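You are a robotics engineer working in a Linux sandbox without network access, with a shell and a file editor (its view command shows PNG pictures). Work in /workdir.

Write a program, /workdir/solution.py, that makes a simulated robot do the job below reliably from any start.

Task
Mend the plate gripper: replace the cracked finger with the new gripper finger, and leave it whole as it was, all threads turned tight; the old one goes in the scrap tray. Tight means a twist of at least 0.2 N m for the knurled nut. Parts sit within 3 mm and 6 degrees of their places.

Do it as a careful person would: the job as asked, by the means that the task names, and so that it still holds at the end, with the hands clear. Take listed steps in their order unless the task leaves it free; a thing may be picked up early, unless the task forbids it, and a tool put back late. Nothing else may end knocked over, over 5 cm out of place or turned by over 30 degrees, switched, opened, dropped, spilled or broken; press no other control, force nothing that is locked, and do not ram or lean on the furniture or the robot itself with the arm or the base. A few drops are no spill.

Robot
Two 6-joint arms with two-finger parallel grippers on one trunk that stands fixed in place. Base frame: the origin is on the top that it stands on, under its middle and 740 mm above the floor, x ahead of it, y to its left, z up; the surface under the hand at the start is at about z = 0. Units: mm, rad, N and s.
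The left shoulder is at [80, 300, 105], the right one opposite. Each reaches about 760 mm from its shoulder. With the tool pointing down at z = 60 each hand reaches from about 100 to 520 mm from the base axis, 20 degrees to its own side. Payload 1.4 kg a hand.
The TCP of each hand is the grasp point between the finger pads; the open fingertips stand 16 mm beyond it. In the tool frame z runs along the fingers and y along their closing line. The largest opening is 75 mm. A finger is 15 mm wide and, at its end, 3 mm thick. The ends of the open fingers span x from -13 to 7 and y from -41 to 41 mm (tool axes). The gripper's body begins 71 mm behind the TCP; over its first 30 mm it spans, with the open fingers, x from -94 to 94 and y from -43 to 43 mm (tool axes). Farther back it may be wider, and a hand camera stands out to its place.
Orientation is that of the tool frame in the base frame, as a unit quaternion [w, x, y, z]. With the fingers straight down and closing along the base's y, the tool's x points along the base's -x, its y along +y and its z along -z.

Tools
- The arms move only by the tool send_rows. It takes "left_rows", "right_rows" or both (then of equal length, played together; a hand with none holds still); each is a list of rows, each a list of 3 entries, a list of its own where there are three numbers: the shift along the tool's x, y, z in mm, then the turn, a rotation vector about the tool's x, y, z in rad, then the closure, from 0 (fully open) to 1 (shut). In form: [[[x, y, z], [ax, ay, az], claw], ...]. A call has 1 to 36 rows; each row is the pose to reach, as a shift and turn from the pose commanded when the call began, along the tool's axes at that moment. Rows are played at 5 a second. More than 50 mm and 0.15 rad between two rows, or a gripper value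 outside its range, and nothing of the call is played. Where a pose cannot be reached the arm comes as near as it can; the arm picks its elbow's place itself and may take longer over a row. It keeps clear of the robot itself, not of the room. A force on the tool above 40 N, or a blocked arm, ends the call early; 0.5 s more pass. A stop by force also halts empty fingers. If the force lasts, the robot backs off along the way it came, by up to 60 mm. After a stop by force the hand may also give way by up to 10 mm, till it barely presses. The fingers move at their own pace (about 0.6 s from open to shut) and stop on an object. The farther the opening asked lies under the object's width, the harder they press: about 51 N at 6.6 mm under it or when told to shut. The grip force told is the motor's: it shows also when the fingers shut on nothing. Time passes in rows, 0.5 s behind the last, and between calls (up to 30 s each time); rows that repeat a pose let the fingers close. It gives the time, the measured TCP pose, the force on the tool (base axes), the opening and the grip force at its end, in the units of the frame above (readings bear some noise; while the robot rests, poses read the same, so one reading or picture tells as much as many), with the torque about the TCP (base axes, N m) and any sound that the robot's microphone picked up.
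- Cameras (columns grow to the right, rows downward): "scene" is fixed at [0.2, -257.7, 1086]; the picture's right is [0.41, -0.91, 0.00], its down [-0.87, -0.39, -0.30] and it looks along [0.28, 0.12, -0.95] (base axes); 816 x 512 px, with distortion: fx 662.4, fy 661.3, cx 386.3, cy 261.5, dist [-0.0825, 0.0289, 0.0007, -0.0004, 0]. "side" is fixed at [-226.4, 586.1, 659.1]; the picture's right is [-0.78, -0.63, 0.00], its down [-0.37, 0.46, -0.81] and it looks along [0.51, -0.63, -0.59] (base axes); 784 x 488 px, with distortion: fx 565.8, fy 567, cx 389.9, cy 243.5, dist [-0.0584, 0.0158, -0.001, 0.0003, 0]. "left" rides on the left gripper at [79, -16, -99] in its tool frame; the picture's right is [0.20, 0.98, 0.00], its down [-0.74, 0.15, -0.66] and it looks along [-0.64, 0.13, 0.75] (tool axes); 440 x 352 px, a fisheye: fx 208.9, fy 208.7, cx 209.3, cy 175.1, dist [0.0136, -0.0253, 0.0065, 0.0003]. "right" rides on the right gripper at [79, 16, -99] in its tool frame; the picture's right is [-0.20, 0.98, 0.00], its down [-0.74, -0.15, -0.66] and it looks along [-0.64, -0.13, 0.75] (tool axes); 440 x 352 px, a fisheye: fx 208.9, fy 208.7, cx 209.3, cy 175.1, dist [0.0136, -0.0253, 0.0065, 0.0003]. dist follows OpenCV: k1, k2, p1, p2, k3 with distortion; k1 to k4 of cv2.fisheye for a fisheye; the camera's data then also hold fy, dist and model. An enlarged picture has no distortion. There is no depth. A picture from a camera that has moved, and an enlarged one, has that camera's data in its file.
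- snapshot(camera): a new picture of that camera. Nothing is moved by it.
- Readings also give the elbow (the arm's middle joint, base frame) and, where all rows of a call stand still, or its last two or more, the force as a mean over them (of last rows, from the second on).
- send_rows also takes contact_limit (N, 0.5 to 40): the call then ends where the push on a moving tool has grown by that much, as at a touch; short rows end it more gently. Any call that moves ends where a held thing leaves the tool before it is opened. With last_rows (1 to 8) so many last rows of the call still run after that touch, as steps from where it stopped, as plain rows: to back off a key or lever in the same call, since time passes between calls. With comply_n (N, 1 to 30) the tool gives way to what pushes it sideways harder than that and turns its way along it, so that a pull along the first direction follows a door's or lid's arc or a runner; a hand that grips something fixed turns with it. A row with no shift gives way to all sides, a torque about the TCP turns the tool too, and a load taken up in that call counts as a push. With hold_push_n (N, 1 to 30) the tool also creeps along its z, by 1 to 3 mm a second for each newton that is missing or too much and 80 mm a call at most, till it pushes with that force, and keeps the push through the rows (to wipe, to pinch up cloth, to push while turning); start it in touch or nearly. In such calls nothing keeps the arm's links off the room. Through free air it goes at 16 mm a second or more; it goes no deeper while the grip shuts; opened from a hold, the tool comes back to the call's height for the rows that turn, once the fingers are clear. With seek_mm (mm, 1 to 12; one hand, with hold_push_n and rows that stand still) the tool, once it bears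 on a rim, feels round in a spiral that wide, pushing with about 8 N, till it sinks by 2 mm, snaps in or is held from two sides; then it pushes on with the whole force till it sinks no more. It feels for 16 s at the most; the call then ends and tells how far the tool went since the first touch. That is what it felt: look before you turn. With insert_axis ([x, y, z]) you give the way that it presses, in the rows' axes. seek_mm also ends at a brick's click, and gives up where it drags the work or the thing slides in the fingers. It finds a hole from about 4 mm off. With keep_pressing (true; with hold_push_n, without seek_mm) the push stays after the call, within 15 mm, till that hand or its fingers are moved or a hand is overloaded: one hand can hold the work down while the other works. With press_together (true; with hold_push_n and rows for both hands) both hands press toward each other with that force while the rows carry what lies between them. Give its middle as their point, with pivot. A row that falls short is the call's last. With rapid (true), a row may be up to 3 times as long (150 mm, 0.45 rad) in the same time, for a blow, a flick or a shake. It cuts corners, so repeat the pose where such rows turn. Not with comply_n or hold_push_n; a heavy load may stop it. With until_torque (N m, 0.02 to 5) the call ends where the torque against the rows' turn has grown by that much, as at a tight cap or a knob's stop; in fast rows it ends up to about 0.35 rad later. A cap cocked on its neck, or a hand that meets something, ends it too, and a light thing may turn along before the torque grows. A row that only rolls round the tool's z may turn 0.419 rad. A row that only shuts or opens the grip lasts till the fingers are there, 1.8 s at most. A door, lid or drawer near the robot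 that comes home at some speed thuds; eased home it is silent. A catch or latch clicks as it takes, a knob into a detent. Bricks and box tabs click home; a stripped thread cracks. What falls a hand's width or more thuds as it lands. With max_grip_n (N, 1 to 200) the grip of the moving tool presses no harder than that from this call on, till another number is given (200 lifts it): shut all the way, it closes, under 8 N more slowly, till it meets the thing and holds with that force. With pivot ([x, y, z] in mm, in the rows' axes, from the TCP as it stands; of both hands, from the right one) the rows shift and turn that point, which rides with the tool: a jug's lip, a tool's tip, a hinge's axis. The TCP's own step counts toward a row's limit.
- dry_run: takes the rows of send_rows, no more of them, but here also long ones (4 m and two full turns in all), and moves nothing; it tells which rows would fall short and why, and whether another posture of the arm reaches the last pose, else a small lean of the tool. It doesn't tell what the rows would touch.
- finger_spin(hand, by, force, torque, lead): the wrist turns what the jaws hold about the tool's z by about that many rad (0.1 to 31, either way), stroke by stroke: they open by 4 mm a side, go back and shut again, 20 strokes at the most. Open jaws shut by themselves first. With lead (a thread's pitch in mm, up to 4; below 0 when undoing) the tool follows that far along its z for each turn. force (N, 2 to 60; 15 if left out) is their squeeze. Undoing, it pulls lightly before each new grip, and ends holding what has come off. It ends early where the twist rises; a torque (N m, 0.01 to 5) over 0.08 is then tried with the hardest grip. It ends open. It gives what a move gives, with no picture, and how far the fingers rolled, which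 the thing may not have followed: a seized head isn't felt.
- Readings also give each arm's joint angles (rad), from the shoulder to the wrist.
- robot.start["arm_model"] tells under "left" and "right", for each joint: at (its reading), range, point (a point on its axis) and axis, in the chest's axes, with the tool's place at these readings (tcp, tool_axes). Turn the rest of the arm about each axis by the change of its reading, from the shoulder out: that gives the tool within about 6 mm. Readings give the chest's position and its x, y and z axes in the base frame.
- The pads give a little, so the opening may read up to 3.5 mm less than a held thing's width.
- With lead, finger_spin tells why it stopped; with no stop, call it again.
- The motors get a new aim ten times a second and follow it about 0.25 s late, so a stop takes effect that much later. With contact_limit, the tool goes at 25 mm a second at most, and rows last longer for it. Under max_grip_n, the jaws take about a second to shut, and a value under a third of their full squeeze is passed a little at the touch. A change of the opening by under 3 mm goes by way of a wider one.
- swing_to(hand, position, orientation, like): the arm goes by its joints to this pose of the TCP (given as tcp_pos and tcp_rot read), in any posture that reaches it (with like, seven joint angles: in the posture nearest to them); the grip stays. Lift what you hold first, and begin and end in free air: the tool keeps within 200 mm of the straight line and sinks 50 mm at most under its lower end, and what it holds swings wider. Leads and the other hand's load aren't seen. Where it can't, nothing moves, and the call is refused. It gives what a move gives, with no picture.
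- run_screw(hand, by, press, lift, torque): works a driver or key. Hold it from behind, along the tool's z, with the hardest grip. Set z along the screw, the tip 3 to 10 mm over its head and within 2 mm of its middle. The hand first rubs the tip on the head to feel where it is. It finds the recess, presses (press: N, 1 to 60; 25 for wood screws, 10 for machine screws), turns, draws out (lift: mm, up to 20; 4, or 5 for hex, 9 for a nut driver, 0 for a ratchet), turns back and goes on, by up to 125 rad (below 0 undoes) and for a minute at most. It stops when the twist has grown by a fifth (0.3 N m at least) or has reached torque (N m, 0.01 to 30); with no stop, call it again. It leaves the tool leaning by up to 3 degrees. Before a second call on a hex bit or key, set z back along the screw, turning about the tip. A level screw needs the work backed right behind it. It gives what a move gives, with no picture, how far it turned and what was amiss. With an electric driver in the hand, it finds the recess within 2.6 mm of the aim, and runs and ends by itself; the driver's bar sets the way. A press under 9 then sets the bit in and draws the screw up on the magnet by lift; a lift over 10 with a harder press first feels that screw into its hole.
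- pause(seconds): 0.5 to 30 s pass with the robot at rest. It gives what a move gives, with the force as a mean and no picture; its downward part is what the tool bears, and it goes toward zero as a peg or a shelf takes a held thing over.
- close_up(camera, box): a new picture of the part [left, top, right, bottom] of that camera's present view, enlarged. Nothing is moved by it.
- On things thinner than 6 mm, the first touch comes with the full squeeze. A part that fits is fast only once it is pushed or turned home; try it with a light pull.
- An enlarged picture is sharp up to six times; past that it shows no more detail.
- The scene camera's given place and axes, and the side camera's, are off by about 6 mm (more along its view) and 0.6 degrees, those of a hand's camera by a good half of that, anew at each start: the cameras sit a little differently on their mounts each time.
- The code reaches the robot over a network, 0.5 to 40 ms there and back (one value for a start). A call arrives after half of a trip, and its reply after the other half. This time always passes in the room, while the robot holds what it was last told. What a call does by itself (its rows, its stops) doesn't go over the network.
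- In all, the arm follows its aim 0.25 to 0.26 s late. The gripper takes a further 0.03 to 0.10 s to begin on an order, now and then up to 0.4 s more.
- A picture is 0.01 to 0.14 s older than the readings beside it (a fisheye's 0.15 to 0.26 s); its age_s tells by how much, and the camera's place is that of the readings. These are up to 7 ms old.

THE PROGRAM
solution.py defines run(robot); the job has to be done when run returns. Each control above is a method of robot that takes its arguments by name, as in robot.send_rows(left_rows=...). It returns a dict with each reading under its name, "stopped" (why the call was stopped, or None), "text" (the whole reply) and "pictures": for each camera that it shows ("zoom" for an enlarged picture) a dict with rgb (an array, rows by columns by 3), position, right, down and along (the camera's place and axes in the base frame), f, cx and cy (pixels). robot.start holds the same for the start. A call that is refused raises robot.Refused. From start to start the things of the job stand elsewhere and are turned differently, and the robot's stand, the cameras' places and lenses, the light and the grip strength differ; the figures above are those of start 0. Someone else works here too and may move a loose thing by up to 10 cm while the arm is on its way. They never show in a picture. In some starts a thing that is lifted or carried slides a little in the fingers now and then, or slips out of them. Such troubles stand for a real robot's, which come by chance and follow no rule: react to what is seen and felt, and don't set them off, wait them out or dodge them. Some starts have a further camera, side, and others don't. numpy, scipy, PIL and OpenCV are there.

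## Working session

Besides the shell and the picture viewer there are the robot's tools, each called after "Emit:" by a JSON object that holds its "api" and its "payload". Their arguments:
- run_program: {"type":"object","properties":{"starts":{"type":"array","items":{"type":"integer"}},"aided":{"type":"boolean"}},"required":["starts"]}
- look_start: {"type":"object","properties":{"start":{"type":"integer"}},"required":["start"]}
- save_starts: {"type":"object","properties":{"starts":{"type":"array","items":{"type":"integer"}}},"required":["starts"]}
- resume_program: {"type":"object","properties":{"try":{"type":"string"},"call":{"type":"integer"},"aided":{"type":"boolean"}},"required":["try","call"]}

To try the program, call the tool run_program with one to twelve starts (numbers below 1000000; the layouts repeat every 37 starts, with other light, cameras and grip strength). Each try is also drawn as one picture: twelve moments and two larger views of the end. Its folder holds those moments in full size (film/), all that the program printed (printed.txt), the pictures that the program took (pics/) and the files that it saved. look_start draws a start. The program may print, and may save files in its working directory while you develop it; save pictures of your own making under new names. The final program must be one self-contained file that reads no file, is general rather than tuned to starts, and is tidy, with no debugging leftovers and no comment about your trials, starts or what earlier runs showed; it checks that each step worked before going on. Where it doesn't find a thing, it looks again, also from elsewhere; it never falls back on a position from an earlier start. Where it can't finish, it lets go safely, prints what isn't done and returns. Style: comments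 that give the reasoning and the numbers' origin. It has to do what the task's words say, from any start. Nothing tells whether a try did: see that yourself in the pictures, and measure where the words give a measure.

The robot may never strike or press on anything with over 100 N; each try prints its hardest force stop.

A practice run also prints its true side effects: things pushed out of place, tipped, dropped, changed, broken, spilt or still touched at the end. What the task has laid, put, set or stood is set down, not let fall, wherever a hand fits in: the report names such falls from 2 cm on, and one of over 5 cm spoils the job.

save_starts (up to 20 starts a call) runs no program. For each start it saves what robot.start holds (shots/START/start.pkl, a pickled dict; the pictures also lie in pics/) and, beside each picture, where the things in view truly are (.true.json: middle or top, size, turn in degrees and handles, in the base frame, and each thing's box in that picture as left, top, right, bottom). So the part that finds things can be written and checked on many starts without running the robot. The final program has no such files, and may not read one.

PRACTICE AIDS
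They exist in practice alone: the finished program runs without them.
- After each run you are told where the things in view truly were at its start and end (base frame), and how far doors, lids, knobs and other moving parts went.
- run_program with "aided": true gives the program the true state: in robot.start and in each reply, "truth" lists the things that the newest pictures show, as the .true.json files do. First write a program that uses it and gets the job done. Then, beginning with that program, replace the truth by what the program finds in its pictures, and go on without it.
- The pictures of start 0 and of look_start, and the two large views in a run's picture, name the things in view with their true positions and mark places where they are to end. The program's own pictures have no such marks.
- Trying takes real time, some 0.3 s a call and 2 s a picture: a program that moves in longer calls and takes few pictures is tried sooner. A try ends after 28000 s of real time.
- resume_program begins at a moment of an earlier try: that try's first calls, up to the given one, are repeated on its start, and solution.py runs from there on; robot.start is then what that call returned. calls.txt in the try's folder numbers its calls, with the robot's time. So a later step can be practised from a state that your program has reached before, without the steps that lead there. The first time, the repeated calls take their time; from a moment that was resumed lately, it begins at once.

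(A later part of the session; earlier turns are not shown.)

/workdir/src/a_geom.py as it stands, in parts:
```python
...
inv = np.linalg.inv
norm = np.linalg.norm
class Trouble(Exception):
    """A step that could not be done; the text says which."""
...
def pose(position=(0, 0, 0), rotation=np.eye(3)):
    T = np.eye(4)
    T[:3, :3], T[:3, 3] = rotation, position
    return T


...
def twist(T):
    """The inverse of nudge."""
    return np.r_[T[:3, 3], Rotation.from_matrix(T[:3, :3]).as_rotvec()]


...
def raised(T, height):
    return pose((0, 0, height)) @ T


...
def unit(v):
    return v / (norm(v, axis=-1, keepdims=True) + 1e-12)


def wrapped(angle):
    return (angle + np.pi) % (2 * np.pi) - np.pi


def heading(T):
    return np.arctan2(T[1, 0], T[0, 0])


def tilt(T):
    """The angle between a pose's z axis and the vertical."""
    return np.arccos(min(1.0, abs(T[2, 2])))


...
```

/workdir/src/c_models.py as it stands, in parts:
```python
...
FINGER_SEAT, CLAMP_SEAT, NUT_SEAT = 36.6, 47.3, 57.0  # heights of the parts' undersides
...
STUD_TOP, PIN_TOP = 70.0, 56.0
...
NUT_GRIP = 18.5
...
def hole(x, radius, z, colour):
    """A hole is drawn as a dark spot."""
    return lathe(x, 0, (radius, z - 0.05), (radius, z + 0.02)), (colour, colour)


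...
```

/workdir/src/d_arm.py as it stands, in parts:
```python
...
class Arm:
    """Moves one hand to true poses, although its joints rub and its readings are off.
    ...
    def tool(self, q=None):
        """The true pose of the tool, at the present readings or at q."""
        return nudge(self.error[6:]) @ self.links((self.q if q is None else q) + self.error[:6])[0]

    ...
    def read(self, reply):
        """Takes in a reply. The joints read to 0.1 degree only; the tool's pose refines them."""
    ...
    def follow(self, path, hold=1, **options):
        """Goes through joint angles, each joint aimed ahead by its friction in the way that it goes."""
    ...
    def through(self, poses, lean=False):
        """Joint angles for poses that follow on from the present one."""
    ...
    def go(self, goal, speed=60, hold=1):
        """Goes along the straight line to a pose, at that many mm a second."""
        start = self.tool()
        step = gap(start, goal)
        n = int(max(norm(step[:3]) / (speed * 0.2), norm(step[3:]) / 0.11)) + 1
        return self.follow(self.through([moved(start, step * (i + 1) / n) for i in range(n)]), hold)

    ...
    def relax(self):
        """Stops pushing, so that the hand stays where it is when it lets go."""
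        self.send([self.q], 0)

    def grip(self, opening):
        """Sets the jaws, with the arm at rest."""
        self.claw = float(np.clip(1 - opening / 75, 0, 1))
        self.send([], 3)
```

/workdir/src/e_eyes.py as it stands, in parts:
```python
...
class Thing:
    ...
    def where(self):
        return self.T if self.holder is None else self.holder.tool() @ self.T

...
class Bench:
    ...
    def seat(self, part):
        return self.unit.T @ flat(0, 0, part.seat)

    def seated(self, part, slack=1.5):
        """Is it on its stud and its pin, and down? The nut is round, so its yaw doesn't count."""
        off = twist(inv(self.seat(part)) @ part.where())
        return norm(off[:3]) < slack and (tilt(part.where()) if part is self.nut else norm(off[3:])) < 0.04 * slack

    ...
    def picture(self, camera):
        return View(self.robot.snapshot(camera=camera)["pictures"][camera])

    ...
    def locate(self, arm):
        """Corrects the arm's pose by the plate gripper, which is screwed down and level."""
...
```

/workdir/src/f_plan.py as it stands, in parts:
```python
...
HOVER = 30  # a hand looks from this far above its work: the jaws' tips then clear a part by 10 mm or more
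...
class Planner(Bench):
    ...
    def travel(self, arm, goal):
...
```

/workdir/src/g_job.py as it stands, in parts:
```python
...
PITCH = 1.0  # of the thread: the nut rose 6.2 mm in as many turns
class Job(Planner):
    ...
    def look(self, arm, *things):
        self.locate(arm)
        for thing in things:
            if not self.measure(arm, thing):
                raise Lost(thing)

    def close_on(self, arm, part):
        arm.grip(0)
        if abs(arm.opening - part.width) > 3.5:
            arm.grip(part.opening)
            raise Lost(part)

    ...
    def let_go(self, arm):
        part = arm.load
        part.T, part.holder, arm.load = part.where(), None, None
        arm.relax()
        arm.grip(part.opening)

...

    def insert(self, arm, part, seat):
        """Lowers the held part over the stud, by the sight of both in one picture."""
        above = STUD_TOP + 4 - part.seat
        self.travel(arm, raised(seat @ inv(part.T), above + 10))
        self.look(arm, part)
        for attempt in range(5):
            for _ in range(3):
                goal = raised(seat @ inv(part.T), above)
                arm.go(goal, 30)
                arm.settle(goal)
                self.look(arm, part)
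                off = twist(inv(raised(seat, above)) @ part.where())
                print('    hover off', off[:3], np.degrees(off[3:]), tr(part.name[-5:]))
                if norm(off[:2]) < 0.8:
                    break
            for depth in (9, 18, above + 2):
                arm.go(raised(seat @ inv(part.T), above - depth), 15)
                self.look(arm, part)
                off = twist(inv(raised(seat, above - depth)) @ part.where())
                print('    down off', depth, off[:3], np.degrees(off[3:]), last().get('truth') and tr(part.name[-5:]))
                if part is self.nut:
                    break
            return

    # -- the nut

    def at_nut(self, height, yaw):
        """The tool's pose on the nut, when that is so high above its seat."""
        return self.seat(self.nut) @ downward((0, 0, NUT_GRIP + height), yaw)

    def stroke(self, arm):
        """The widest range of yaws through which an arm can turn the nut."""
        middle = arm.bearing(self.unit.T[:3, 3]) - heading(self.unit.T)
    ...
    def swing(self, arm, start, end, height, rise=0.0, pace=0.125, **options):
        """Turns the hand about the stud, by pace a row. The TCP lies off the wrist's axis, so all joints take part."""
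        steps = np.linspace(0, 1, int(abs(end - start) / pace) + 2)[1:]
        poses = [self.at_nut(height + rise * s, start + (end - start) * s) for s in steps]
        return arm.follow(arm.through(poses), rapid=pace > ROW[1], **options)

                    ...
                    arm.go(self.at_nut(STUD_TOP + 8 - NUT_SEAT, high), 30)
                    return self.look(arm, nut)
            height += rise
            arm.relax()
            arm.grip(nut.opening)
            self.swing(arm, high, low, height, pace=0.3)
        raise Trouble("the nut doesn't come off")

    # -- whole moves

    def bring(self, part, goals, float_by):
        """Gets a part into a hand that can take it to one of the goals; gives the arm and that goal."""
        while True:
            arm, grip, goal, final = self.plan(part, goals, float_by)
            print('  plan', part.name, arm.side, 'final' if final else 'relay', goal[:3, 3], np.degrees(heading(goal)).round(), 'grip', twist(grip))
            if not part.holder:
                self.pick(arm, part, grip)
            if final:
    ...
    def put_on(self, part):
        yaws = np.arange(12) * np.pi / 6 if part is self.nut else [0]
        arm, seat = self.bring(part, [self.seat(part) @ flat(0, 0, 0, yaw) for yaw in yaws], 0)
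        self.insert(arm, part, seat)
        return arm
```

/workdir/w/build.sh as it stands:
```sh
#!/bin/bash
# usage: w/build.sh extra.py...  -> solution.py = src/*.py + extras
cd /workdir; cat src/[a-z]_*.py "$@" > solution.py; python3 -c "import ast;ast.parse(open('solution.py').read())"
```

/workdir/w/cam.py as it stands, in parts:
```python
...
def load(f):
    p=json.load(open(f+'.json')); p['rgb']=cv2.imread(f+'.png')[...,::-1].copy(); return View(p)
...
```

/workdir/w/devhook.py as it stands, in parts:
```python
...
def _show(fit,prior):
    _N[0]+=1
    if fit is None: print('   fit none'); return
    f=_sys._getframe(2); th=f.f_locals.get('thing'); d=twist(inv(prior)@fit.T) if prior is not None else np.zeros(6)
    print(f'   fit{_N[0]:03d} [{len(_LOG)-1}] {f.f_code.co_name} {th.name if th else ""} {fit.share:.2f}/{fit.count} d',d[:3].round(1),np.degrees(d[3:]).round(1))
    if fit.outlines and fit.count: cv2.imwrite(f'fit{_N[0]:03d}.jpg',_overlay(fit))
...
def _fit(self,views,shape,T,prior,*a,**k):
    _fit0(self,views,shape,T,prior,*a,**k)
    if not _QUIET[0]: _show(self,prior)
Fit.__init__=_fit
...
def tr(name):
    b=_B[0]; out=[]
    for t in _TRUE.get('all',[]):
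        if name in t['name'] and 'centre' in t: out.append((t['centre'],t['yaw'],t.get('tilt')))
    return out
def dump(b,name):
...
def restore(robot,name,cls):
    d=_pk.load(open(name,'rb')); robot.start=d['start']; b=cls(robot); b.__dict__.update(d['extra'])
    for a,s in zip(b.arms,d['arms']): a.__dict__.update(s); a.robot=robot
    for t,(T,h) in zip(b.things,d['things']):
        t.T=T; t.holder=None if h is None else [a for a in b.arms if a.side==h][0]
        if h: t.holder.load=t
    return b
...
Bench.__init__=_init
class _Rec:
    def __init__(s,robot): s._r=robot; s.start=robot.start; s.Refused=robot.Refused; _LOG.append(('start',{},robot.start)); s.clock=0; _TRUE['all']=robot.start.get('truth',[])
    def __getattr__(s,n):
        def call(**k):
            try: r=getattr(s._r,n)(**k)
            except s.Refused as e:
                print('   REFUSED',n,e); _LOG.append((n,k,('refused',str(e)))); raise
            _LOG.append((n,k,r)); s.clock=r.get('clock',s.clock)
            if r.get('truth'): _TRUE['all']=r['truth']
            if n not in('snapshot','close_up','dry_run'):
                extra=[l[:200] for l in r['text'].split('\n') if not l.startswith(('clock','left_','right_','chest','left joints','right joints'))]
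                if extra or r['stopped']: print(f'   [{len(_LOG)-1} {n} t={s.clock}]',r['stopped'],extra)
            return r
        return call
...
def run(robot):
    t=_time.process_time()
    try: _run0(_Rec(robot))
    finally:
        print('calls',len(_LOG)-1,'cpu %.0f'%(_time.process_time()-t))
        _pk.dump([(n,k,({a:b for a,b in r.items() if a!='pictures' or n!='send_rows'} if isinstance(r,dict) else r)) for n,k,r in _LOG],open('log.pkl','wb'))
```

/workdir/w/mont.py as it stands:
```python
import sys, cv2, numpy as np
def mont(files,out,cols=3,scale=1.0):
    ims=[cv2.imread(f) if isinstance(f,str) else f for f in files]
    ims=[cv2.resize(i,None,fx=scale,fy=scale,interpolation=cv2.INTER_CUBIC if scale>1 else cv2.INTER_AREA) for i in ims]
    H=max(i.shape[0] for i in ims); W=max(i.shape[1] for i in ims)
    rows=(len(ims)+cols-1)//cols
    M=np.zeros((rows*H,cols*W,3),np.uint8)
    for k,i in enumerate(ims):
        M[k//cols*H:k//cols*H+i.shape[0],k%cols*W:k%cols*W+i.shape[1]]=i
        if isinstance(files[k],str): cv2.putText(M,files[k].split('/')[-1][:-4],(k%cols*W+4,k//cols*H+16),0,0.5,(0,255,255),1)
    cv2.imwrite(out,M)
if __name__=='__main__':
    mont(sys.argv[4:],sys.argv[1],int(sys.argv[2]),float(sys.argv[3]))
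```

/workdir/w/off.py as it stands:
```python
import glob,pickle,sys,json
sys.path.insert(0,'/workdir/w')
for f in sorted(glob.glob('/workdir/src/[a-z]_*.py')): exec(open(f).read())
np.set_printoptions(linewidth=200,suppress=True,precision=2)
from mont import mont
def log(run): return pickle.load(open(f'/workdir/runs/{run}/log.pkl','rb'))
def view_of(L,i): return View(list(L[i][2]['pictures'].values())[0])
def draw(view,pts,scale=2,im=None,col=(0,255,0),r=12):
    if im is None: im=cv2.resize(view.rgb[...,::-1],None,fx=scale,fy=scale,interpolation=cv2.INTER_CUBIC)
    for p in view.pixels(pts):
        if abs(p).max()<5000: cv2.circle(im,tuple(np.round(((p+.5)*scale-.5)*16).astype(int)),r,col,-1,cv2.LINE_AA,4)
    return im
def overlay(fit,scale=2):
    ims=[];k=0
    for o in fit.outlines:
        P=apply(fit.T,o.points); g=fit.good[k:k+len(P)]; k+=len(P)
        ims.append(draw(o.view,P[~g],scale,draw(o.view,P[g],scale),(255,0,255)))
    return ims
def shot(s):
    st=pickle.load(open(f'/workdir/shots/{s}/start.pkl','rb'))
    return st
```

Emit:
{"api": "resume_program", "payload": {"try": "020_start33", "call": 86, "aided": true}}

```text
start 33: the program ran to its end; ended at 303 s after 61 calls; force stops 0; side effects: none; picture: runs/021_start33/film.png
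truly, at the start (base frame, mm): gripper finger middle [257.0, 58.0, 42.0], turned 90.0 degrees; finger clamp middle [307.0, 58.0, 52.0], turned -90.0 degrees; gripper finger middle [287.0, -182.0, 23.0], turned -105.0 degrees; finger clamp middle [307.0, -58.0, 52.0], turned -90.0 degrees; knurled nut middle [318.0, 58.0, 65.0], turned -90.0 degrees; knurled nut middle [318.0, -58.0, 65.0], turned -90.0 degrees; cracked finger middle [257.0, -58.0, 42.0], turned -90.0 degrees; scrap top [267.0, 235.0, 4.0], turned -71.0 degrees; leaflet middle [560.0, -338.0, 133.0], turned -71.0 degrees; scrap tray middle [267.0, 235.0, 15.0], turned -71.0 degrees; spares rest middle [288.0, -182.0, 9.0], turned -105.0 degrees
truly, at the end (base frame, mm): gripper finger middle [257.0, 58.0, 42.0], turned 90.0 degrees; finger clamp middle [307.0, 58.0, 52.0], turned -90.0 degrees; gripper finger middle [287.0, -182.0, 23.0], turned -105.0 degrees; finger clamp middle [138.0, 6.0, 5.0], turned 23.0 degrees; knurled nut middle [318.0, 58.0, 65.0], turned -90.0 degrees; knurled nut middle [141.0, -96.0, 9.0], turned 129.0 degrees; cracked finger middle [266.0, 237.0, 10.0], turned -71.0 degrees; scrap top [267.0, 235.0, 4.0], turned -71.0 degrees; scrap tray middle [267.0, 235.0, 15.0], turned -71.0 degrees; spares rest middle [288.0, -182.0, 9.0], turned -105.0 degrees
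  plan knurled nut right final [ 140. -100.    0.] -1.0 grip [ 2.94 -2.04 20.59  3.03 -0.78  0.07]
   fit001 [2] locate  0.81/292 d [-4.7 -0.4  3.2] [-0.8  0.7  0.3]
   fit002 [3] measure knurled nut 0.64/58 d [-0.2 -0.3  1.1] [-0.2  0.5 -0.1]
   fit003 [8] locate  0.84/336 d [-1.1 -1.7  0.9] [-0.9  0.8  0.2]
   fit004 [9] measure knurled nut 0.55/56 d [ 4.5 -2.4  1.9] [0.3 0.2 0.4]
dumped s2.pkl at call 9 t 224.3
  plan clamp right final [135.49  10.03   0.  ] 114.0 grip [-11.     0.    16.2    0.     3.14   0.  ]
   fit005 [12] locate  0.82/675 d [ 1.4 -0.7 -2.8] [-0.1  0.4 -0.4]
   fit006 [13] measure clamp 0.89/72 d [ 0.2 -0.2  0.3] [-0.1 -0.7 -0.3]
   fit007 [21] locate  0.81/599 d [-0.6  0.1  1. ] [ 0.1 -0.2  0.3]
   fit008 [22] measure clamp 0.78/98 d [ 0.6 -0.1  0.5] [ 0.8 -0.5  0.9]
   fit009 [24] locate  0.87/448 d [-0.   1.3 -0.9] [ 0.4 -0.3  0.2]
   fit010 [25] measure clamp 0.74/98 d [-0.  -0.1  0.1] [ 0.1 -0.4 -0.1]
   fit011 [30] locate  0.84/445 d [ 0.  -1.   1.2] [ 0.  -0.1  0.1]
   fit012 [31] measure clamp 0.81/106 d [-1.5 -1.3  2. ] [ 0.3 -1.1 -0.7]
dumped s3.pkl at call 31 t 256.0
  plan cracked finger left final [331.64 245.37   4.  ] 18.0 grip [-57.5   -2.    16.2    0.     3.14   0.  ]
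   fit013 [33] calibrate_eye  0.99/132 d [-0.8 -2.8  0.3] [-0.2  0.3  0.2]
   fit014 [35] locate  0.73/691 d [-2.7 21.1 -2.3] [ 3.1  1.2 -2.6]
   fit015 [38] locate  0.81/578 d [-1.8 -2.6  0.6] [-0.7  0.2 -0.2]
   fit016 [39] measure cracked finger 0.82/135 d [ 0.6  0.7 -0. ] [ 0.4 -0.1 -0.1]
   fit017 [48] locate  0.84/586 d [1.2 1.4 1. ] [-0.2  0.1  0.1]
   fit018 [49] measure cracked finger 0.75/127 d [-0.4  0.4  0.4] [-0.5 -0.3  0.3]
   fit019 [51] locate  0.91/319 d [-8.   2.9 -4.3] [ 0.6  0.4 -0.4]
   fit020 [52] measure scrap tray 0.58/205 d [ 0.7  0.3 -1.6] [-0.4  0.3 -0. ]
   fit021 [54] locate  0.91/193 d [-3.1 -0.2 -1.2] [ 0.4 -0.6  0.4]
   fit022 [55] measure cracked finger 0.81/157 d [ 2.7  0.6 -0.5] [ 0.6 -0.6  0.6]
   fit023 [60] locate  0.81/238 d [-4.9  1.6 -0.9] [ 1.   0.4 -0.4]
   fit024 [61] measure cracked finger 0.76/151 d [0.6 2.2 0.9] [-0.5 -0.   0.7]
dumped s4.pkl at call 61 t 303.3
calls 61 cpu 11
```

```bash
cd /workdir && python3 w/mont.py /tmp/m.png 4 1.3 runs/020_start33/fit01[16].jpg runs/021_start33/fit00[2468].jpg runs/021_start33/fit01[02].jpg; python3 w/mont.py /tmp/m2.png 3 0.8 runs/021_start33/fit0{16,18,22}.jpg
```

```text
(no output)
```

View /tmp/m.png

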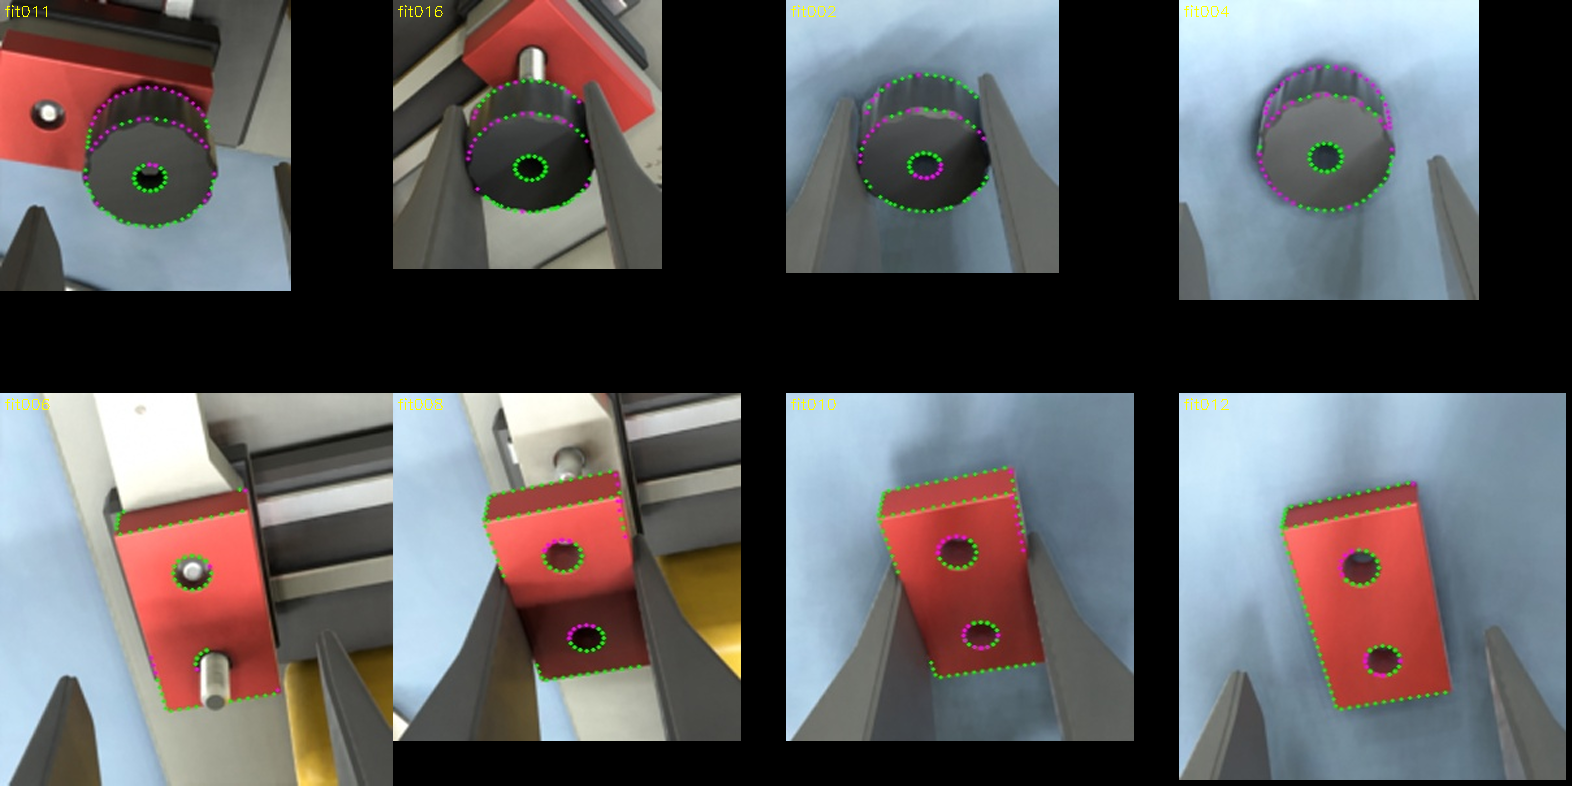

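View /tmp/m2.png

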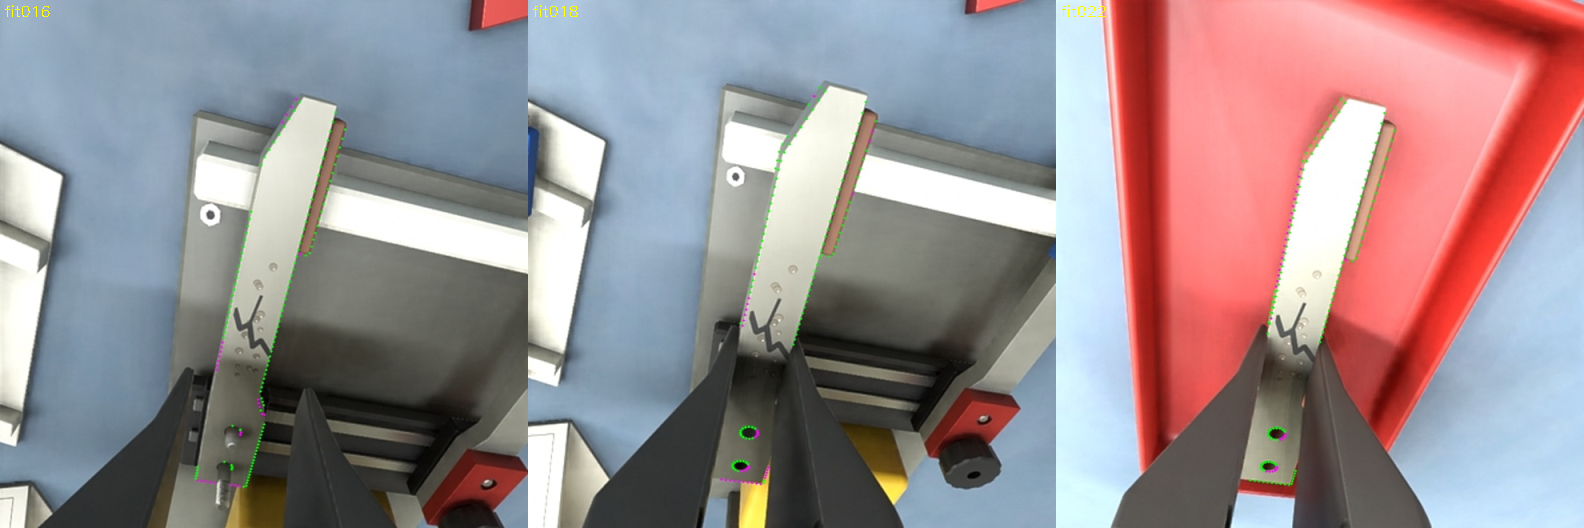

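```bash
cd /workdir && sed -i 's/^FLOAT = 8   # a deep grip.s tips touch the ground 6 mm before the part does/FLOAT = 10  # a deep grip'"'"'s tips touch the ground 6 mm before the part does/' src/f_plan.py && cat > w/y3.py <<'E'

def run(robot):
    b=restore(robot,'/workdir/runs/021_start33/s4.pkl',Job)
    for i,part in enumerate((b.new,b.clamp)):
        arm=b.put_on(part); b.let_go(arm); arm.go(raised(arm.tool(),HOVER)); b.look(arm,part); print('seated',b.seated(part),twist(inv(b.seat(part))@part.T),tr('finger')); dump(b,'s%d.pkl'%(5+i))
    arm=b.put_on(b.nut); dump(b,'s7.pkl')
E
w/build.sh w/y3.py w/devhook.py; tail -2 runs/021_start33/calls.txt | cut -c1-150
```

```text
146 303.3 s snapshot
147 303.4 s close_up
```

Emit:
{"api": "resume_program", "payload": {"try": "021_start33", "call": 147, "aided": true}}

```text
start 33: the program crashed; ended at 400 s after 88 calls; force stops 0; side effects: none; picture: runs/022_start33/film.png
truly, at the start (base frame, mm): gripper finger middle [257.0, 58.0, 42.0], turned 90.0 degrees; finger clamp middle [307.0, 58.0, 52.0], turned -90.0 degrees; gripper finger middle [287.0, -182.0, 23.0], turned -105.0 degrees; finger clamp middle [307.0, -58.0, 52.0], turned -90.0 degrees; knurled nut middle [318.0, 58.0, 65.0], turned -90.0 degrees; knurled nut middle [318.0, -58.0, 65.0], turned -90.0 degrees; cracked finger middle [257.0, -58.0, 42.0], turned -90.0 degrees; scrap top [267.0, 235.0, 4.0], turned -71.0 degrees; leaflet middle [560.0, -338.0, 133.0], turned -71.0 degrees; scrap tray middle [267.0, 235.0, 15.0], turned -71.0 degrees; spares rest middle [288.0, -182.0, 9.0], turned -105.0 degrees
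truly, at the end (base frame, mm): gripper finger middle [257.0, 58.0, 42.0], turned 90.0 degrees; finger clamp middle [307.0, 58.0, 52.0], turned -90.0 degrees; gripper finger middle [256.0, -58.0, 42.0], turned -90.0 degrees; finger clamp middle [286.0, -119.0, 5.0], turned 83.0 degrees; knurled nut middle [318.0, 58.0, 65.0], turned -90.0 degrees; knurled nut middle [141.0, -96.0, 9.0], turned 131.0 degrees; cracked finger middle [263.0, 235.0, 10.0], turned -71.0 degrees; scrap top [267.0, 235.0, 4.0], turned -71.0 degrees; spares rest middle [288.0, -182.0, 9.0], turned -105.0 degrees; scrap tray middle [267.0, 235.0, 15.0], turned -71.0 degrees; leaflet middle [560.0, -338.0, 133.0], turned -71.0 degrees
600 d [-2.1  0.6  1.1] [-0.1  0.1  0.3]
   fit026 [60] measure clamp 0.76/87 d [ 0.3 -0.  -0.3] [ 0.1 -0.3  0.1]
    hover off [2.67 0.35 0.1 ] [ 0.31 -0.48 -0.09] [([307.0, 58.0, 52.0], -90.0, 0), ([309.0, -58.0, 79.0], -91.0, 1)]
   fit027 [66] locate  0.84/617 d [0.7 1.3 0.5] [ 0.2 -0.  -0. ]
   fit028 [67] measure clamp 0.78/91 d [ 0.1 -0.  -0.1] [ 0.1 -0.1  0. ]
    hover off [-0.88 -0.14 -0.23] [ 0.02 -0.07  0.08] [([307.0, 58.0, 52.0], -90.0, 0), ([305.0, -58.0, 80.0], -91.0, 2)]
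   fit029 [73] locate  0.82/614 d [-0.3 -1.9 -1.4] [-0.5  0.3 -0.1]
   fit030 [74] measure clamp 0.79/89 d [ 0. -0. -0.] [-0. -0.  0.]
    hover off [-1.4   0.09 -0.66] [0.09 0.18 0.12] [([307.0, 58.0, 52.0], -90.0, 0), ([304.0, -58.0, 79.0], -91.0, 2)]
   fit031 [76] locate  0.84/601 d [ 1.2 -0.2 -0.2] [ 0.  -0.1 -0.1]
   fit032 [77] measure clamp 0.80/92 d [-0.1  0.   0.1] [-0.   0.1 -0. ]
    down off 9 [-2.17 -0.42  4.94] [-0.05  0.33  0.07] [([307.0, 58.0, 52.0], -90.0, 0), ([304.0, -58.0, 75.0], -91.0, 2)]
   fit033 [79] locate  0.85/610 d [ 0.2 -0.1 -0.4] [-0.  0.  0.]
   fit034 [80] measure clamp 0.79/92 d [ 0.1 -0.  -0.1] [ 0.  -0.2 -0. ]
    down off 18 [-2.04 -0.48 13.77] [ 0.21 -0.07  0.06] [([307.0, 58.0, 52.0], -90.0, 0), ([304.0, -58.0, 75.0], -91.0, 2)]
   fit035 [82] locate  0.84/609 d [ 0.2 -0.1 -0.9] [-0.  0. -0.]
   fit036 [83] measure clamp 0.81/94 d [ 0.2 -0.1 -0.2] [-0.  -0.2 -0. ]
    down off 28.700000000000003 [-1.74 -0.47 24.19] [ 0.72 -0.86  0.03] [([307.0, 58.0, 52.0], -90.0, 0), ([304.0, -58.0, 75.0], -91.0, 1)]
   fit037 [87] locate  0.84/714 d [-2.  -0.3  2.2] [-0.2  0.2  0.1]
   fit038 [88] measure clamp 0.21/32 d [-9.9  2.9 -0.9] [-0.  -0.2 -5. ]
calls 88 cpu 13
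Traceback (most recent call last):
  File "solution.py", line 1364, in run
    try: _run0(_Rec(robot))
         ~~~~~^^^^^^^^^^^^^
  File "solution.py", line 1290, in run
    arm=b.put_on(part); b.let_go(arm); arm.go(raised(arm.tool(),HOVER)); b.look(arm,part); print('seated',b.seated(part),twist(inv(b.seat(part))@part.T),tr('finger')); dump(b,'s%d.pkl'%(5+i))
                                                                         ~~~~~~^^^^^^^^^^
  File "solution.py", line 1112, in look
    raise Lost(thing)
<run_path>.Lost: <<run_path>.Part object at 0x7f1c76d95d10>
```

```bash
cd /workdir && cut -c1-170 runs/022_start33/printed.txt | head -42; python3 - <<'E'
exec(open('/workdir/w/off.py').read())
L=log('022_start33'); print(L[60][2]['truth'][0]); print(L[58][2]['text'])
E
```

```text
  plan new finger right final [321.2  -66.57  36.6 ] -0.0 grip [-57.5   -2.     8.4    0.     3.14   0.  ]
   fit001 [4] locate  0.76/467 d [0.7 0.2 0.1] [ 0.5 -0.3 -0. ]
   fit002 [5] measure new finger 0.53/123 d [1.6 0.2 0.2] [ 0.1 -0.4  0.2]
   fit003 [10] locate  0.75/446 d [ 0.1 -2.4  0.6] [ 0.2  0.1 -0. ]
   fit004 [11] measure new finger 0.67/98 d [ 0.4 -2.4  0.9] [-0.9 -0.2 -2.1]
   fit005 [13] locate  0.80/557 d [-3.3  3.6 -1.9] [0.4 0.6 0.3]
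   fit006 [14] measure new finger 0.71/113 d [-0.2  0.7  0.2] [0.7 0.9 0.3]
   fit007 [20] locate  0.83/568 d [ 0.7 -0.3  0.4] [-0.2  0.  -0.1]
   fit008 [21] measure new finger 0.65/99 d [-0.  -0.1 -0. ] [-0.4 -0.  -0.1]
    hover off [-0.34 -0.38 -0.26] [-0.42 -0.07 -0.13] [([257.0, 58.0, 42.0], 90.0, 180), ([307.0, 58.0, 52.0], -90.0, 0), ([256.0, -59.0, 78.0], -90.0, 0), ([139.0, 5.0, 
   fit009 [23] locate  0.85/581 d [ 1.1 -0.5 -0.6] [-0.   0.1 -0.2]
   fit010 [24] measure new finger 0.72/117 d [ 0.2 -0.1  0. ] [-0.6 -0.6  0.1]
    down off 9 [-0.4  -0.97  6.19] [-0.96 -0.46  0.09] [([257.0, 58.0, 42.0], 90.0, 180), ([307.0, 58.0, 52.0], -90.0, 0), ([255.0, -59.0, 76.0], -90.0, 0), ([139.0, 5.0,
   fit011 [26] locate  0.83/547 d [-0.5 -0.1 -0.3] [0.2 0.1 0. ]
   fit012 [27] measure new finger 0.73/111 d [-0.2 -0.  -0.3] [ 1.8  0.6 -0.2]
    down off 18 [ 0.04 -0.51  2.06] [ 1.01  0.34 -0.21] [([257.0, 58.0, 42.0], 90.0, 180), ([307.0, 58.0, 52.0], -90.0, 0), ([256.0, -59.0, 63.0], -90.0, 0), ([139.0, 5.0
   fit013 [29] locate  0.81/518 d [-0.6  1.1  0.1] [-0.1 -0.3  0.3]
   fit014 [30] measure new finger 0.82/62 d [ 0.3  0.1 -0.7] [-0.8 -0.6  0.4]
    down off 39.4 [ 0.21 -0.33  1.38] [-0.57  0.23 -0.06] [([257.0, 58.0, 42.0], 90.0, 180), ([307.0, 58.0, 52.0], -90.0, 0), ([256.0, -58.0, 42.0], -90.0, 0), ([139.0, 5
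   fit015 [34] locate  0.78/652 d [ 0.3 -2.5  1.8] [-0.3  0.1 -0.3]
   fit016 [35] measure new finger 0.79/117 d [1.  1.2 0.5] [ 0.1 -0.4  0.3]
seated False [ 1.23  0.85 -0.15 -0.01 -0.    0.  ] [([257.0, 58.0, 42.0], 90.0, 180), ([307.0, 58.0, 52.0], -90.0, 0), ([256.0, -58.0, 42.0], -90.0, 0), ([139.0, 5.0, 5.0
dumped s5.pkl at call 35 t 344.4
  plan clamp right final [321.2  -66.57  47.3 ] -0.0 grip [-11.     0.    16.2    0.     3.14   0.  ]
   fit017 [38] locate  0.85/470 d [-1.3  2.5 -0.7] [ 0.4 -0.   0.2]
   fit018 [39] measure clamp 0.79/104 d [-1.7 -0.  -0.8] [ 0.2 -0.1  0.1]
   fit019 [41] locate  0.87/436 d [ 1.5  0.2 -0.5] [ 0.2 -0.1 -0. ]
   fit020 [42] measure clamp 0.77/101 d [-0.2  0.5  0.4] [ 0.1 -0.2 -0.1]
   fit021 [49] locate  0.82/377 d [ 0.5 -2.   0.7] [ 0.4  0.1 -0.1]
   fit022 [50] measure clamp 0.73/85 d [ 0.2 -0.5 -1.2] [ 0.1 -0.5  0.2]
   fit023 [52] locate  0.84/639 d [ 0.4  0.5 -1.7] [-0.5  0.  -0. ]
   fit024 [53] measure clamp 0.79/92 d [-0.4  0.3  0.3] [0.2 0.9 0.1]
   fit025 [59] locate  0.82/600 d [-2.1  0.6  1.1] [-0.1  0.1  0.3]
   fit026 [60] measure clamp 0.76/87 d [ 0.3 -0.  -0.3] [ 0.1 -0.3  0.1]
    hover off [2.67 0.35 0.1 ] [ 0.31 -0.48 -0.09] [([307.0, 58.0, 52.0], -90.0, 0), ([309.0, -58.0, 79.0], -91.0, 1)]
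   fit027 [66] locate  0.84/617 d [0.7 1.3 0.5] [ 0.2 -0.  -0. ]
   fit028 [67] measure clamp 0.78/91 d [ 0.1 -0.  -0.1] [ 0.1 -0.1  0. ]
    hover off [-0.88 -0.14 -0.23] [ 0.02 -0.07  0.08] [([307.0, 58.0, 52.0], -90.0, 0), ([305.0, -58.0, 80.0], -91.0, 2)]
   fit029 [73] locate  0.82/614 d [-0.3 -1.9 -1.4] [-0.5  0.3 -0.1]
   fit030 [74] measure clamp 0.79/89 d [ 0. -0. -0.] [-0. -0.  0.]
    hover off [-1.4   0.09 -0.66] [0.09 0.18 0.12] [([307.0, 58.0, 52.0], -90.0, 0), ([304.0, -58.0, 79.0], -91.0, 2)]
   fit031 [76] locate  0.84/601 d [ 1.2 -0.2 -0.2] [ 0.  -0.1 -0.1]
{'name': 'gripper finger', 'centre': [257.0, 58.0, 42.0], 'size': [24.0, 147.0, 11.0], 'yaw': 90.0, 'tilt': 180, 'foot_top_z': [36.0, 47.0]}
clock: 374.8
left_tcp_pos: [94.9, 507.9, 137.7]
left_tcp_rot: [-0.022, -0.623, 0.782, 0.004]
left_contact_force: [0.0, 1.7, -0.5]
left_torque: [0.04, -0.01, 0.08]
left_gripper_width: 36.1
left_grip_force: 0.1
left_joint angles: [-1.374, -0.04, 0.0, 1.82, 1.389, 1.604, -0.024]
left_elbow: [59.6, 306.9, 365.5]
right_tcp_pos: [305.7, -51.3, 93.2]
right_tcp_rot: [0.014, -0.001, 1.0, 0.013]
right_contact_force: [6.6, 4.6, 0.3]
right_torque: [0.1, -0.01, 0.12]
right_gripper_width: 24.9
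right_grip_force: 49.8
right_joint angles: [0.709, 0.391, 0.0, 1.478, 1.234, 1.569, 0.707]
right_elbow: [152.0, -221.0, 349.2]
right joints allow a turn about the tool's z of: [1.222, -2.967]
chest position: [0.1, -0.0, 104.9]
chest axes: [[1.0, 0.0, 0.0], [0.0, 1.0, 0.0], [0.0, 0.0, 1.0]]
```

```bash
cd /workdir && python3 - <<'E'
p='src/g_job.py'; s=open(p).read()
a=s.index("    def insert("); b=s.index("    # -- the nut")
s=s[:a]+'''    def lower(self, arm, part, seat, height, below):
        """Presses the held part down to a height above its seat; tells whether it got under below.
        The gears' play leaves the hand up to 2 mm off, and a pin's chamfer catches 1.8 mm. So a part
        that stands on a pin is rubbed round on it in a small circle, about where the picture puts the hole."""
        for radius in (0, 2.5, 2.5, 3.5, 3.5):
            ring = [radius * np.array([np.cos(a), np.sin(a), 0]) for a in np.arange(11) * np.pi / 5]
            goal = raised(seat @ inv(part.T), height)
            if radius:
                arm.follow(arm.through([pose(aside) @ goal for aside in [ring[0] * 0] * 2 + ring + [ring[0] * 0]]))
            else:
                arm.go(goal, 20)
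            self.look(arm, part)
            off = twist(inv(seat) @ part.where())
            print('    lower', height, radius, off[:3], np.degrees(off[3:]), tr(part.name[-5:])[-1:])
            if off[2] < below:
                return True
        return False

    def insert(self, arm, part, seat):
        """Lowers the held part over the stud, by the sight of both in one picture."""
        top = STUD_TOP - part.seat
        self.travel(arm, raised(seat @ inv(part.T), top + 14))
        for attempt in range(3):
            for height in (top + 5, top + 3):
                self.look(arm, part)
                off = twist(inv(seat) @ part.where())
                print('    hover', off[:3], np.degrees(off[3:]), tr(part.name[-5:])[-1:])
                arm.go(raised(seat @ inv(part.T), height), 20)
            # Aimed 7 mm too low, the soft arm presses with about 7 N.
            if self.lower(arm, part, seat, top - 7, top - 3.2) and (part is self.nut or self.lower(arm, part, seat, -5, 2)):
                return
            arm.go(raised(arm.tool(), top + 10 - part.where()[2, 3] + part.seat), 30)
        raise Trouble("the %s doesn't go on the stud" % part.name)

'''+s[b:]
s=s.replace('''    # -- whole moves
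''','''    def do_up_nut(self, arm):
        nut = self.nut
        low, high = self.stroke(arm)
        height, rise = 6.2, PITCH * (high - low) / (2 * np.pi)
        self.let_go(arm)
        for count in range(20):
            nut.T = raised(self.seat(nut), height)
            self.swing(arm, wrapped(heading(inv(self.unit.T) @ arm.tool()) - np.pi - (low + high) / 2) + (low + high) / 2, high, height, pace=0.3)
            if count % 4 == 0:
                self.locate(arm)
                arm.go(self.at_nut(height, high), 40)
            self.close_on(arm, nut)
            stopped = self.swing(arm, high, low, height - 4, -rise, until_torque=0.3)
            self.picture(arm.side)
            print('    do up', count, stopped, 'z %.1f' % (arm.height() - NUT_SEAT - NUT_GRIP), 'M %.2f' % arm.torque, arm.opening, (arm.aim - arm.q)[5], tr('nut')[-1:])
            if stopped:
                return
            height = max(height - rise, 0)
            arm.relax()
            arm.grip(nut.opening)

    # -- whole moves
''')
open(p,'w').write(s)
p='src/e_eyes.py'; s=open(p).read()
s=s.replace('''    def seated(self, part, slack=1.5):''','''    def seated(self, part):''')
s=s.replace('''        return norm(off[:3]) < slack and (tilt(part.where()) if part is self.nut else norm(off[3:])) < 0.04 * slack''','''        return norm(off[:2]) < 2.5 and off[2] < 2 and (tilt(part.where()) if part is self.nut else norm(off[3:])) < 0.07''')
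open(p,'w').write(s)
p='w/devhook.py'; s=open(p).read()
s=s.replace('''class _Rec:''','''_CAL=[]; _learn0=Arm.learn; _follow0=Arm.follow
def _learn(self,tool,noise):
    _CAL.append(('see',self.side,self.q.copy(),tool,noise,self.opening,None if self.load is None else self.load.name)); _learn0(self,tool,noise)
def _follow(self,path,*a,**k):
    try: return _follow0(self,path,*a,**k)
    finally: _CAL.append(('go',self.side,np.array(path),self.q.copy(),self.aim.copy()))
Arm.learn=_learn; Arm.follow=_follow
class _Rec:''')
s=s.replace('''        print('calls',''','''        _pk.dump(_CAL,open('cal.pkl','wb'))
        print('calls',''')
s=s.replace('''    if not _QUIET[0]: _show(self,prior)''','''    if not _QUIET[0]: _show(self,prior)''')
open(p,'w').write(s)
E
cat > w/y3.py <<'E'

def run(robot):
    b=restore(robot,'/workdir/runs/022_start33/s5.pkl',Job)
    for i,part in enumerate((b.clamp,)):
        arm=b.put_on(part); b.let_go(arm); arm.go(raised(arm.tool(),HOVER)); b.look(arm,part); print('seated',b.seated(part),twist(inv(b.seat(part))@part.T)); dump(b,'s6.pkl')
    arm=b.put_on(b.nut); dump(b,'s7.pkl')
    b.do_up_nut(arm); dump(b,'s8.pkl')
E
w/build.sh w/y3.py w/devhook.py; grep -n "^18[123] " runs/022_start33/calls.txt | cut -c1-150
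```

```text
181:181 344.5 s snapshot
182:182 344.7 s close_up
183:183 346.3 s send_rows
```

Emit:
{"api": "resume_program", "payload": {"try": "022_start33", "call": 182, "aided": true}}

```text
start 33: the program crashed; ended at 405 s after 52 calls; force stops 0; side effects: pg nut1 is still touched; picture: runs/023_start33/film.png
truly, at the start (base frame, mm): gripper finger middle [257.0, 58.0, 42.0], turned 90.0 degrees; finger clamp middle [307.0, 58.0, 52.0], turned -90.0 degrees; gripper finger middle [287.0, -182.0, 23.0], turned -105.0 degrees; finger clamp middle [307.0, -58.0, 52.0], turned -90.0 degrees; knurled nut middle [318.0, 58.0, 65.0], turned -90.0 degrees; knurled nut middle [318.0, -58.0, 65.0], turned -90.0 degrees; cracked finger middle [257.0, -58.0, 42.0], turned -90.0 degrees; scrap top [267.0, 235.0, 4.0], turned -71.0 degrees; leaflet middle [560.0, -338.0, 133.0], turned -71.0 degrees; scrap tray middle [267.0, 235.0, 15.0], turned -71.0 degrees; spares rest middle [288.0, -182.0, 9.0], turned -105.0 degrees
truly, at the end (base frame, mm): gripper finger middle [257.0, 58.0, 42.0], turned 90.0 degrees; finger clamp middle [307.0, 58.0, 52.0], turned -90.0 degrees; gripper finger middle [260.0, -72.0, 42.0], turned -92.0 degrees; finger clamp middle [307.0, -58.0, 52.0], turned -91.0 degrees; knurled nut middle [318.0, 58.0, 65.0], turned -90.0 degrees; knurled nut middle [315.0, -59.0, 83.0], turned 134.0 degrees; cracked finger middle [263.0, 235.0, 10.0], turned -71.0 degrees; scrap top [267.0, 235.0, 4.0], turned -71.0 degrees; spares rest middle [288.0, -182.0, 9.0], turned -105.0 degrees; scrap tray middle [267.0, 235.0, 15.0], turned -71.0 degrees; leaflet middle [560.0, -338.0, 133.0], turned -71.0 degrees
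0.47 -0.22] [([307.0, -59.0, 92.0], -90.0, 2)]
   fit007 [19] locate  0.74/549 d [-0.5  1.8  0.7] [ 0.1 -0.2  0.1]
   fit008 [20] measure clamp 0.69/79 d [-0.3 -0.1  0.2] [-0.4  0.3 -0.4]
    hover [ 0.55 -1.5  27.3 ] [-0.51  0.66 -0.83] [([307.0, -58.0, 79.0], -91.0, 1)]
   fit009 [23] locate  0.69/483 d [-0.5 -0.1  0.4] [0.2 0.1 0.2]
   fit010 [24] measure clamp 0.68/78 d [-0.3  0.1  0.3] [0.  0.3 0.1]
    lower 15.700000000000003 0 [ 1.03 -0.3  15.81] [-0.16  0.38 -0.54] [([308.0, -58.0, 68.0], -90.0, 1)]
   fit011 [26] locate  0.69/460 d [-0.3  0.  -1.5] [ 0.1 -0.   0. ]
   fit012 [27] measure clamp 0.77/76 d [-0.8  0.7  0.9] [0.7 0.  0.5]
    lower -5 0 [-0.79 -0.2   1.46] [0.42 0.56 0.12] [([307.0, -58.0, 52.0], -90.0, 1)]
   fit013 [31] locate  0.70/598 d [-0.6 -2.3  1.4] [-0.4  0.2 -0.3]
   fit014 [32] measure clamp 0.57/81 d [0.1 2.  2.3] [-0.1  0.3 -0.8]
seated False [-0.68  1.74  3.76  0.    0.01 -0.01]
dumped s6.pkl at call 32 t 382.2
  plan knurled nut right final [321.2  -66.57  57.  ] -0.0 grip [ 0.    0.   18.5   0.    3.14  0.  ]
   fit015 [35] locate  0.76/377 d [-0.2  1.6  0.2] [ 0.6  0.1 -0.2]
   fit016 [36] measure knurled nut 0.58/57 d [-0.1 -0.8 -0.5] [-0.2  0.2 -0.8]
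   fit017 [45] locate  0.68/289 d [ 1.4  1.7 -0.7] [-0.1  0.3  0.7]
   fit018 [46] measure knurled nut 0.73/67 d [ 1.6 -0.5 -2.5] [-0.   2.4  0.2]
   fit019 [48] locate  0.72/536 d [ 0.8 -1.6 -1. ] [-0.6 -0.4 -0.3]
   fit020 [49] measure knurled nut 0.49/45 d [ 0.2  0.1 -3.1] [-0.3  0.1  0.2]
    hover [-1.64  0.11 24.66] [0.16 0.59 0.23] [([315.0, -57.0, 91.0], 134.0, 3)]
   fit021 [51] locate  0.72/513 d [0.1 1.4 0.9] [ 0.1 -0.2  0.1]
   fit022 [52] measure knurled nut 0.40/36 d [ 5.8 -0.1 -4.5] [-0.2 -8.4 -0.1]
calls 52 cpu 8
Traceback (most recent call last):
  File "solution.py", line 1403, in run
    try: _run0(_Rec(robot))
         ~~~~~^^^^^^^^^^^^^
  File "solution.py", line 1322, in run
    arm=b.put_on(b.nut); dump(b,'s7.pkl')
  File "solution.py", line 1315, in put_on
    self.insert(arm, part, seat)
    ~~~~~~~~~~~^^^^^^^^^^^^^^^^^
  File "solution.py", line 1188, in insert
    self.look(arm, part)
    ~~~~~~~~~^^^^^^^^^^^
  File "solution.py", line 1112, in look
    raise Lost(thing)
<run_path>.Lost: <<run_path>.Part object at 0x7f0153af1a90>
```

```bash
cd /workdir && python3 w/mont.py /tmp/m.png 4 0.6 runs/023_start33/fit0{01,05,13,21}.jpg; python3 w/mont.py /tmp/m2.png 5 1.1 runs/023_start33/fit0{14,16,18,20,22}.jpg; python3 w/mont.py /tmp/m3.png 1 1 /tmp/m.png /tmp/m2.png; python3 - <<'E'
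exec(open('/workdir/w/off.py').read())
for run in ('022_start33','023_start33'):
  L=log(run); prev=None
  for i,(n,k,r) in enumerate(L):
    t=[(x['centre'],x['yaw'],x['tilt']) for x in r.get('truth',[]) if x['name']=='gripper finger' and x['centre'][1]<0]
    if t and t!=prev and (run>'023' or i>30): print(run,i,n,r.get('clock'),t); prev=t
E
```

```text
022_start33 31 send_rows 341.6 [([256.0, -58.0, 42.0], -90.0, 0)]
023_start33 0 start 344.9 [([258.0, -70.0, 42.0], -95.0, 0)]
023_start33 29 send_rows 380.7 [([258.0, -70.0, 42.0], -94.0, 0)]
023_start33 39 send_rows 391.5 [([259.0, -71.0, 42.0], -93.0, 0)]
023_start33 43 send_rows 396.2 [([260.0, -72.0, 42.0], -92.0, 0)]
```

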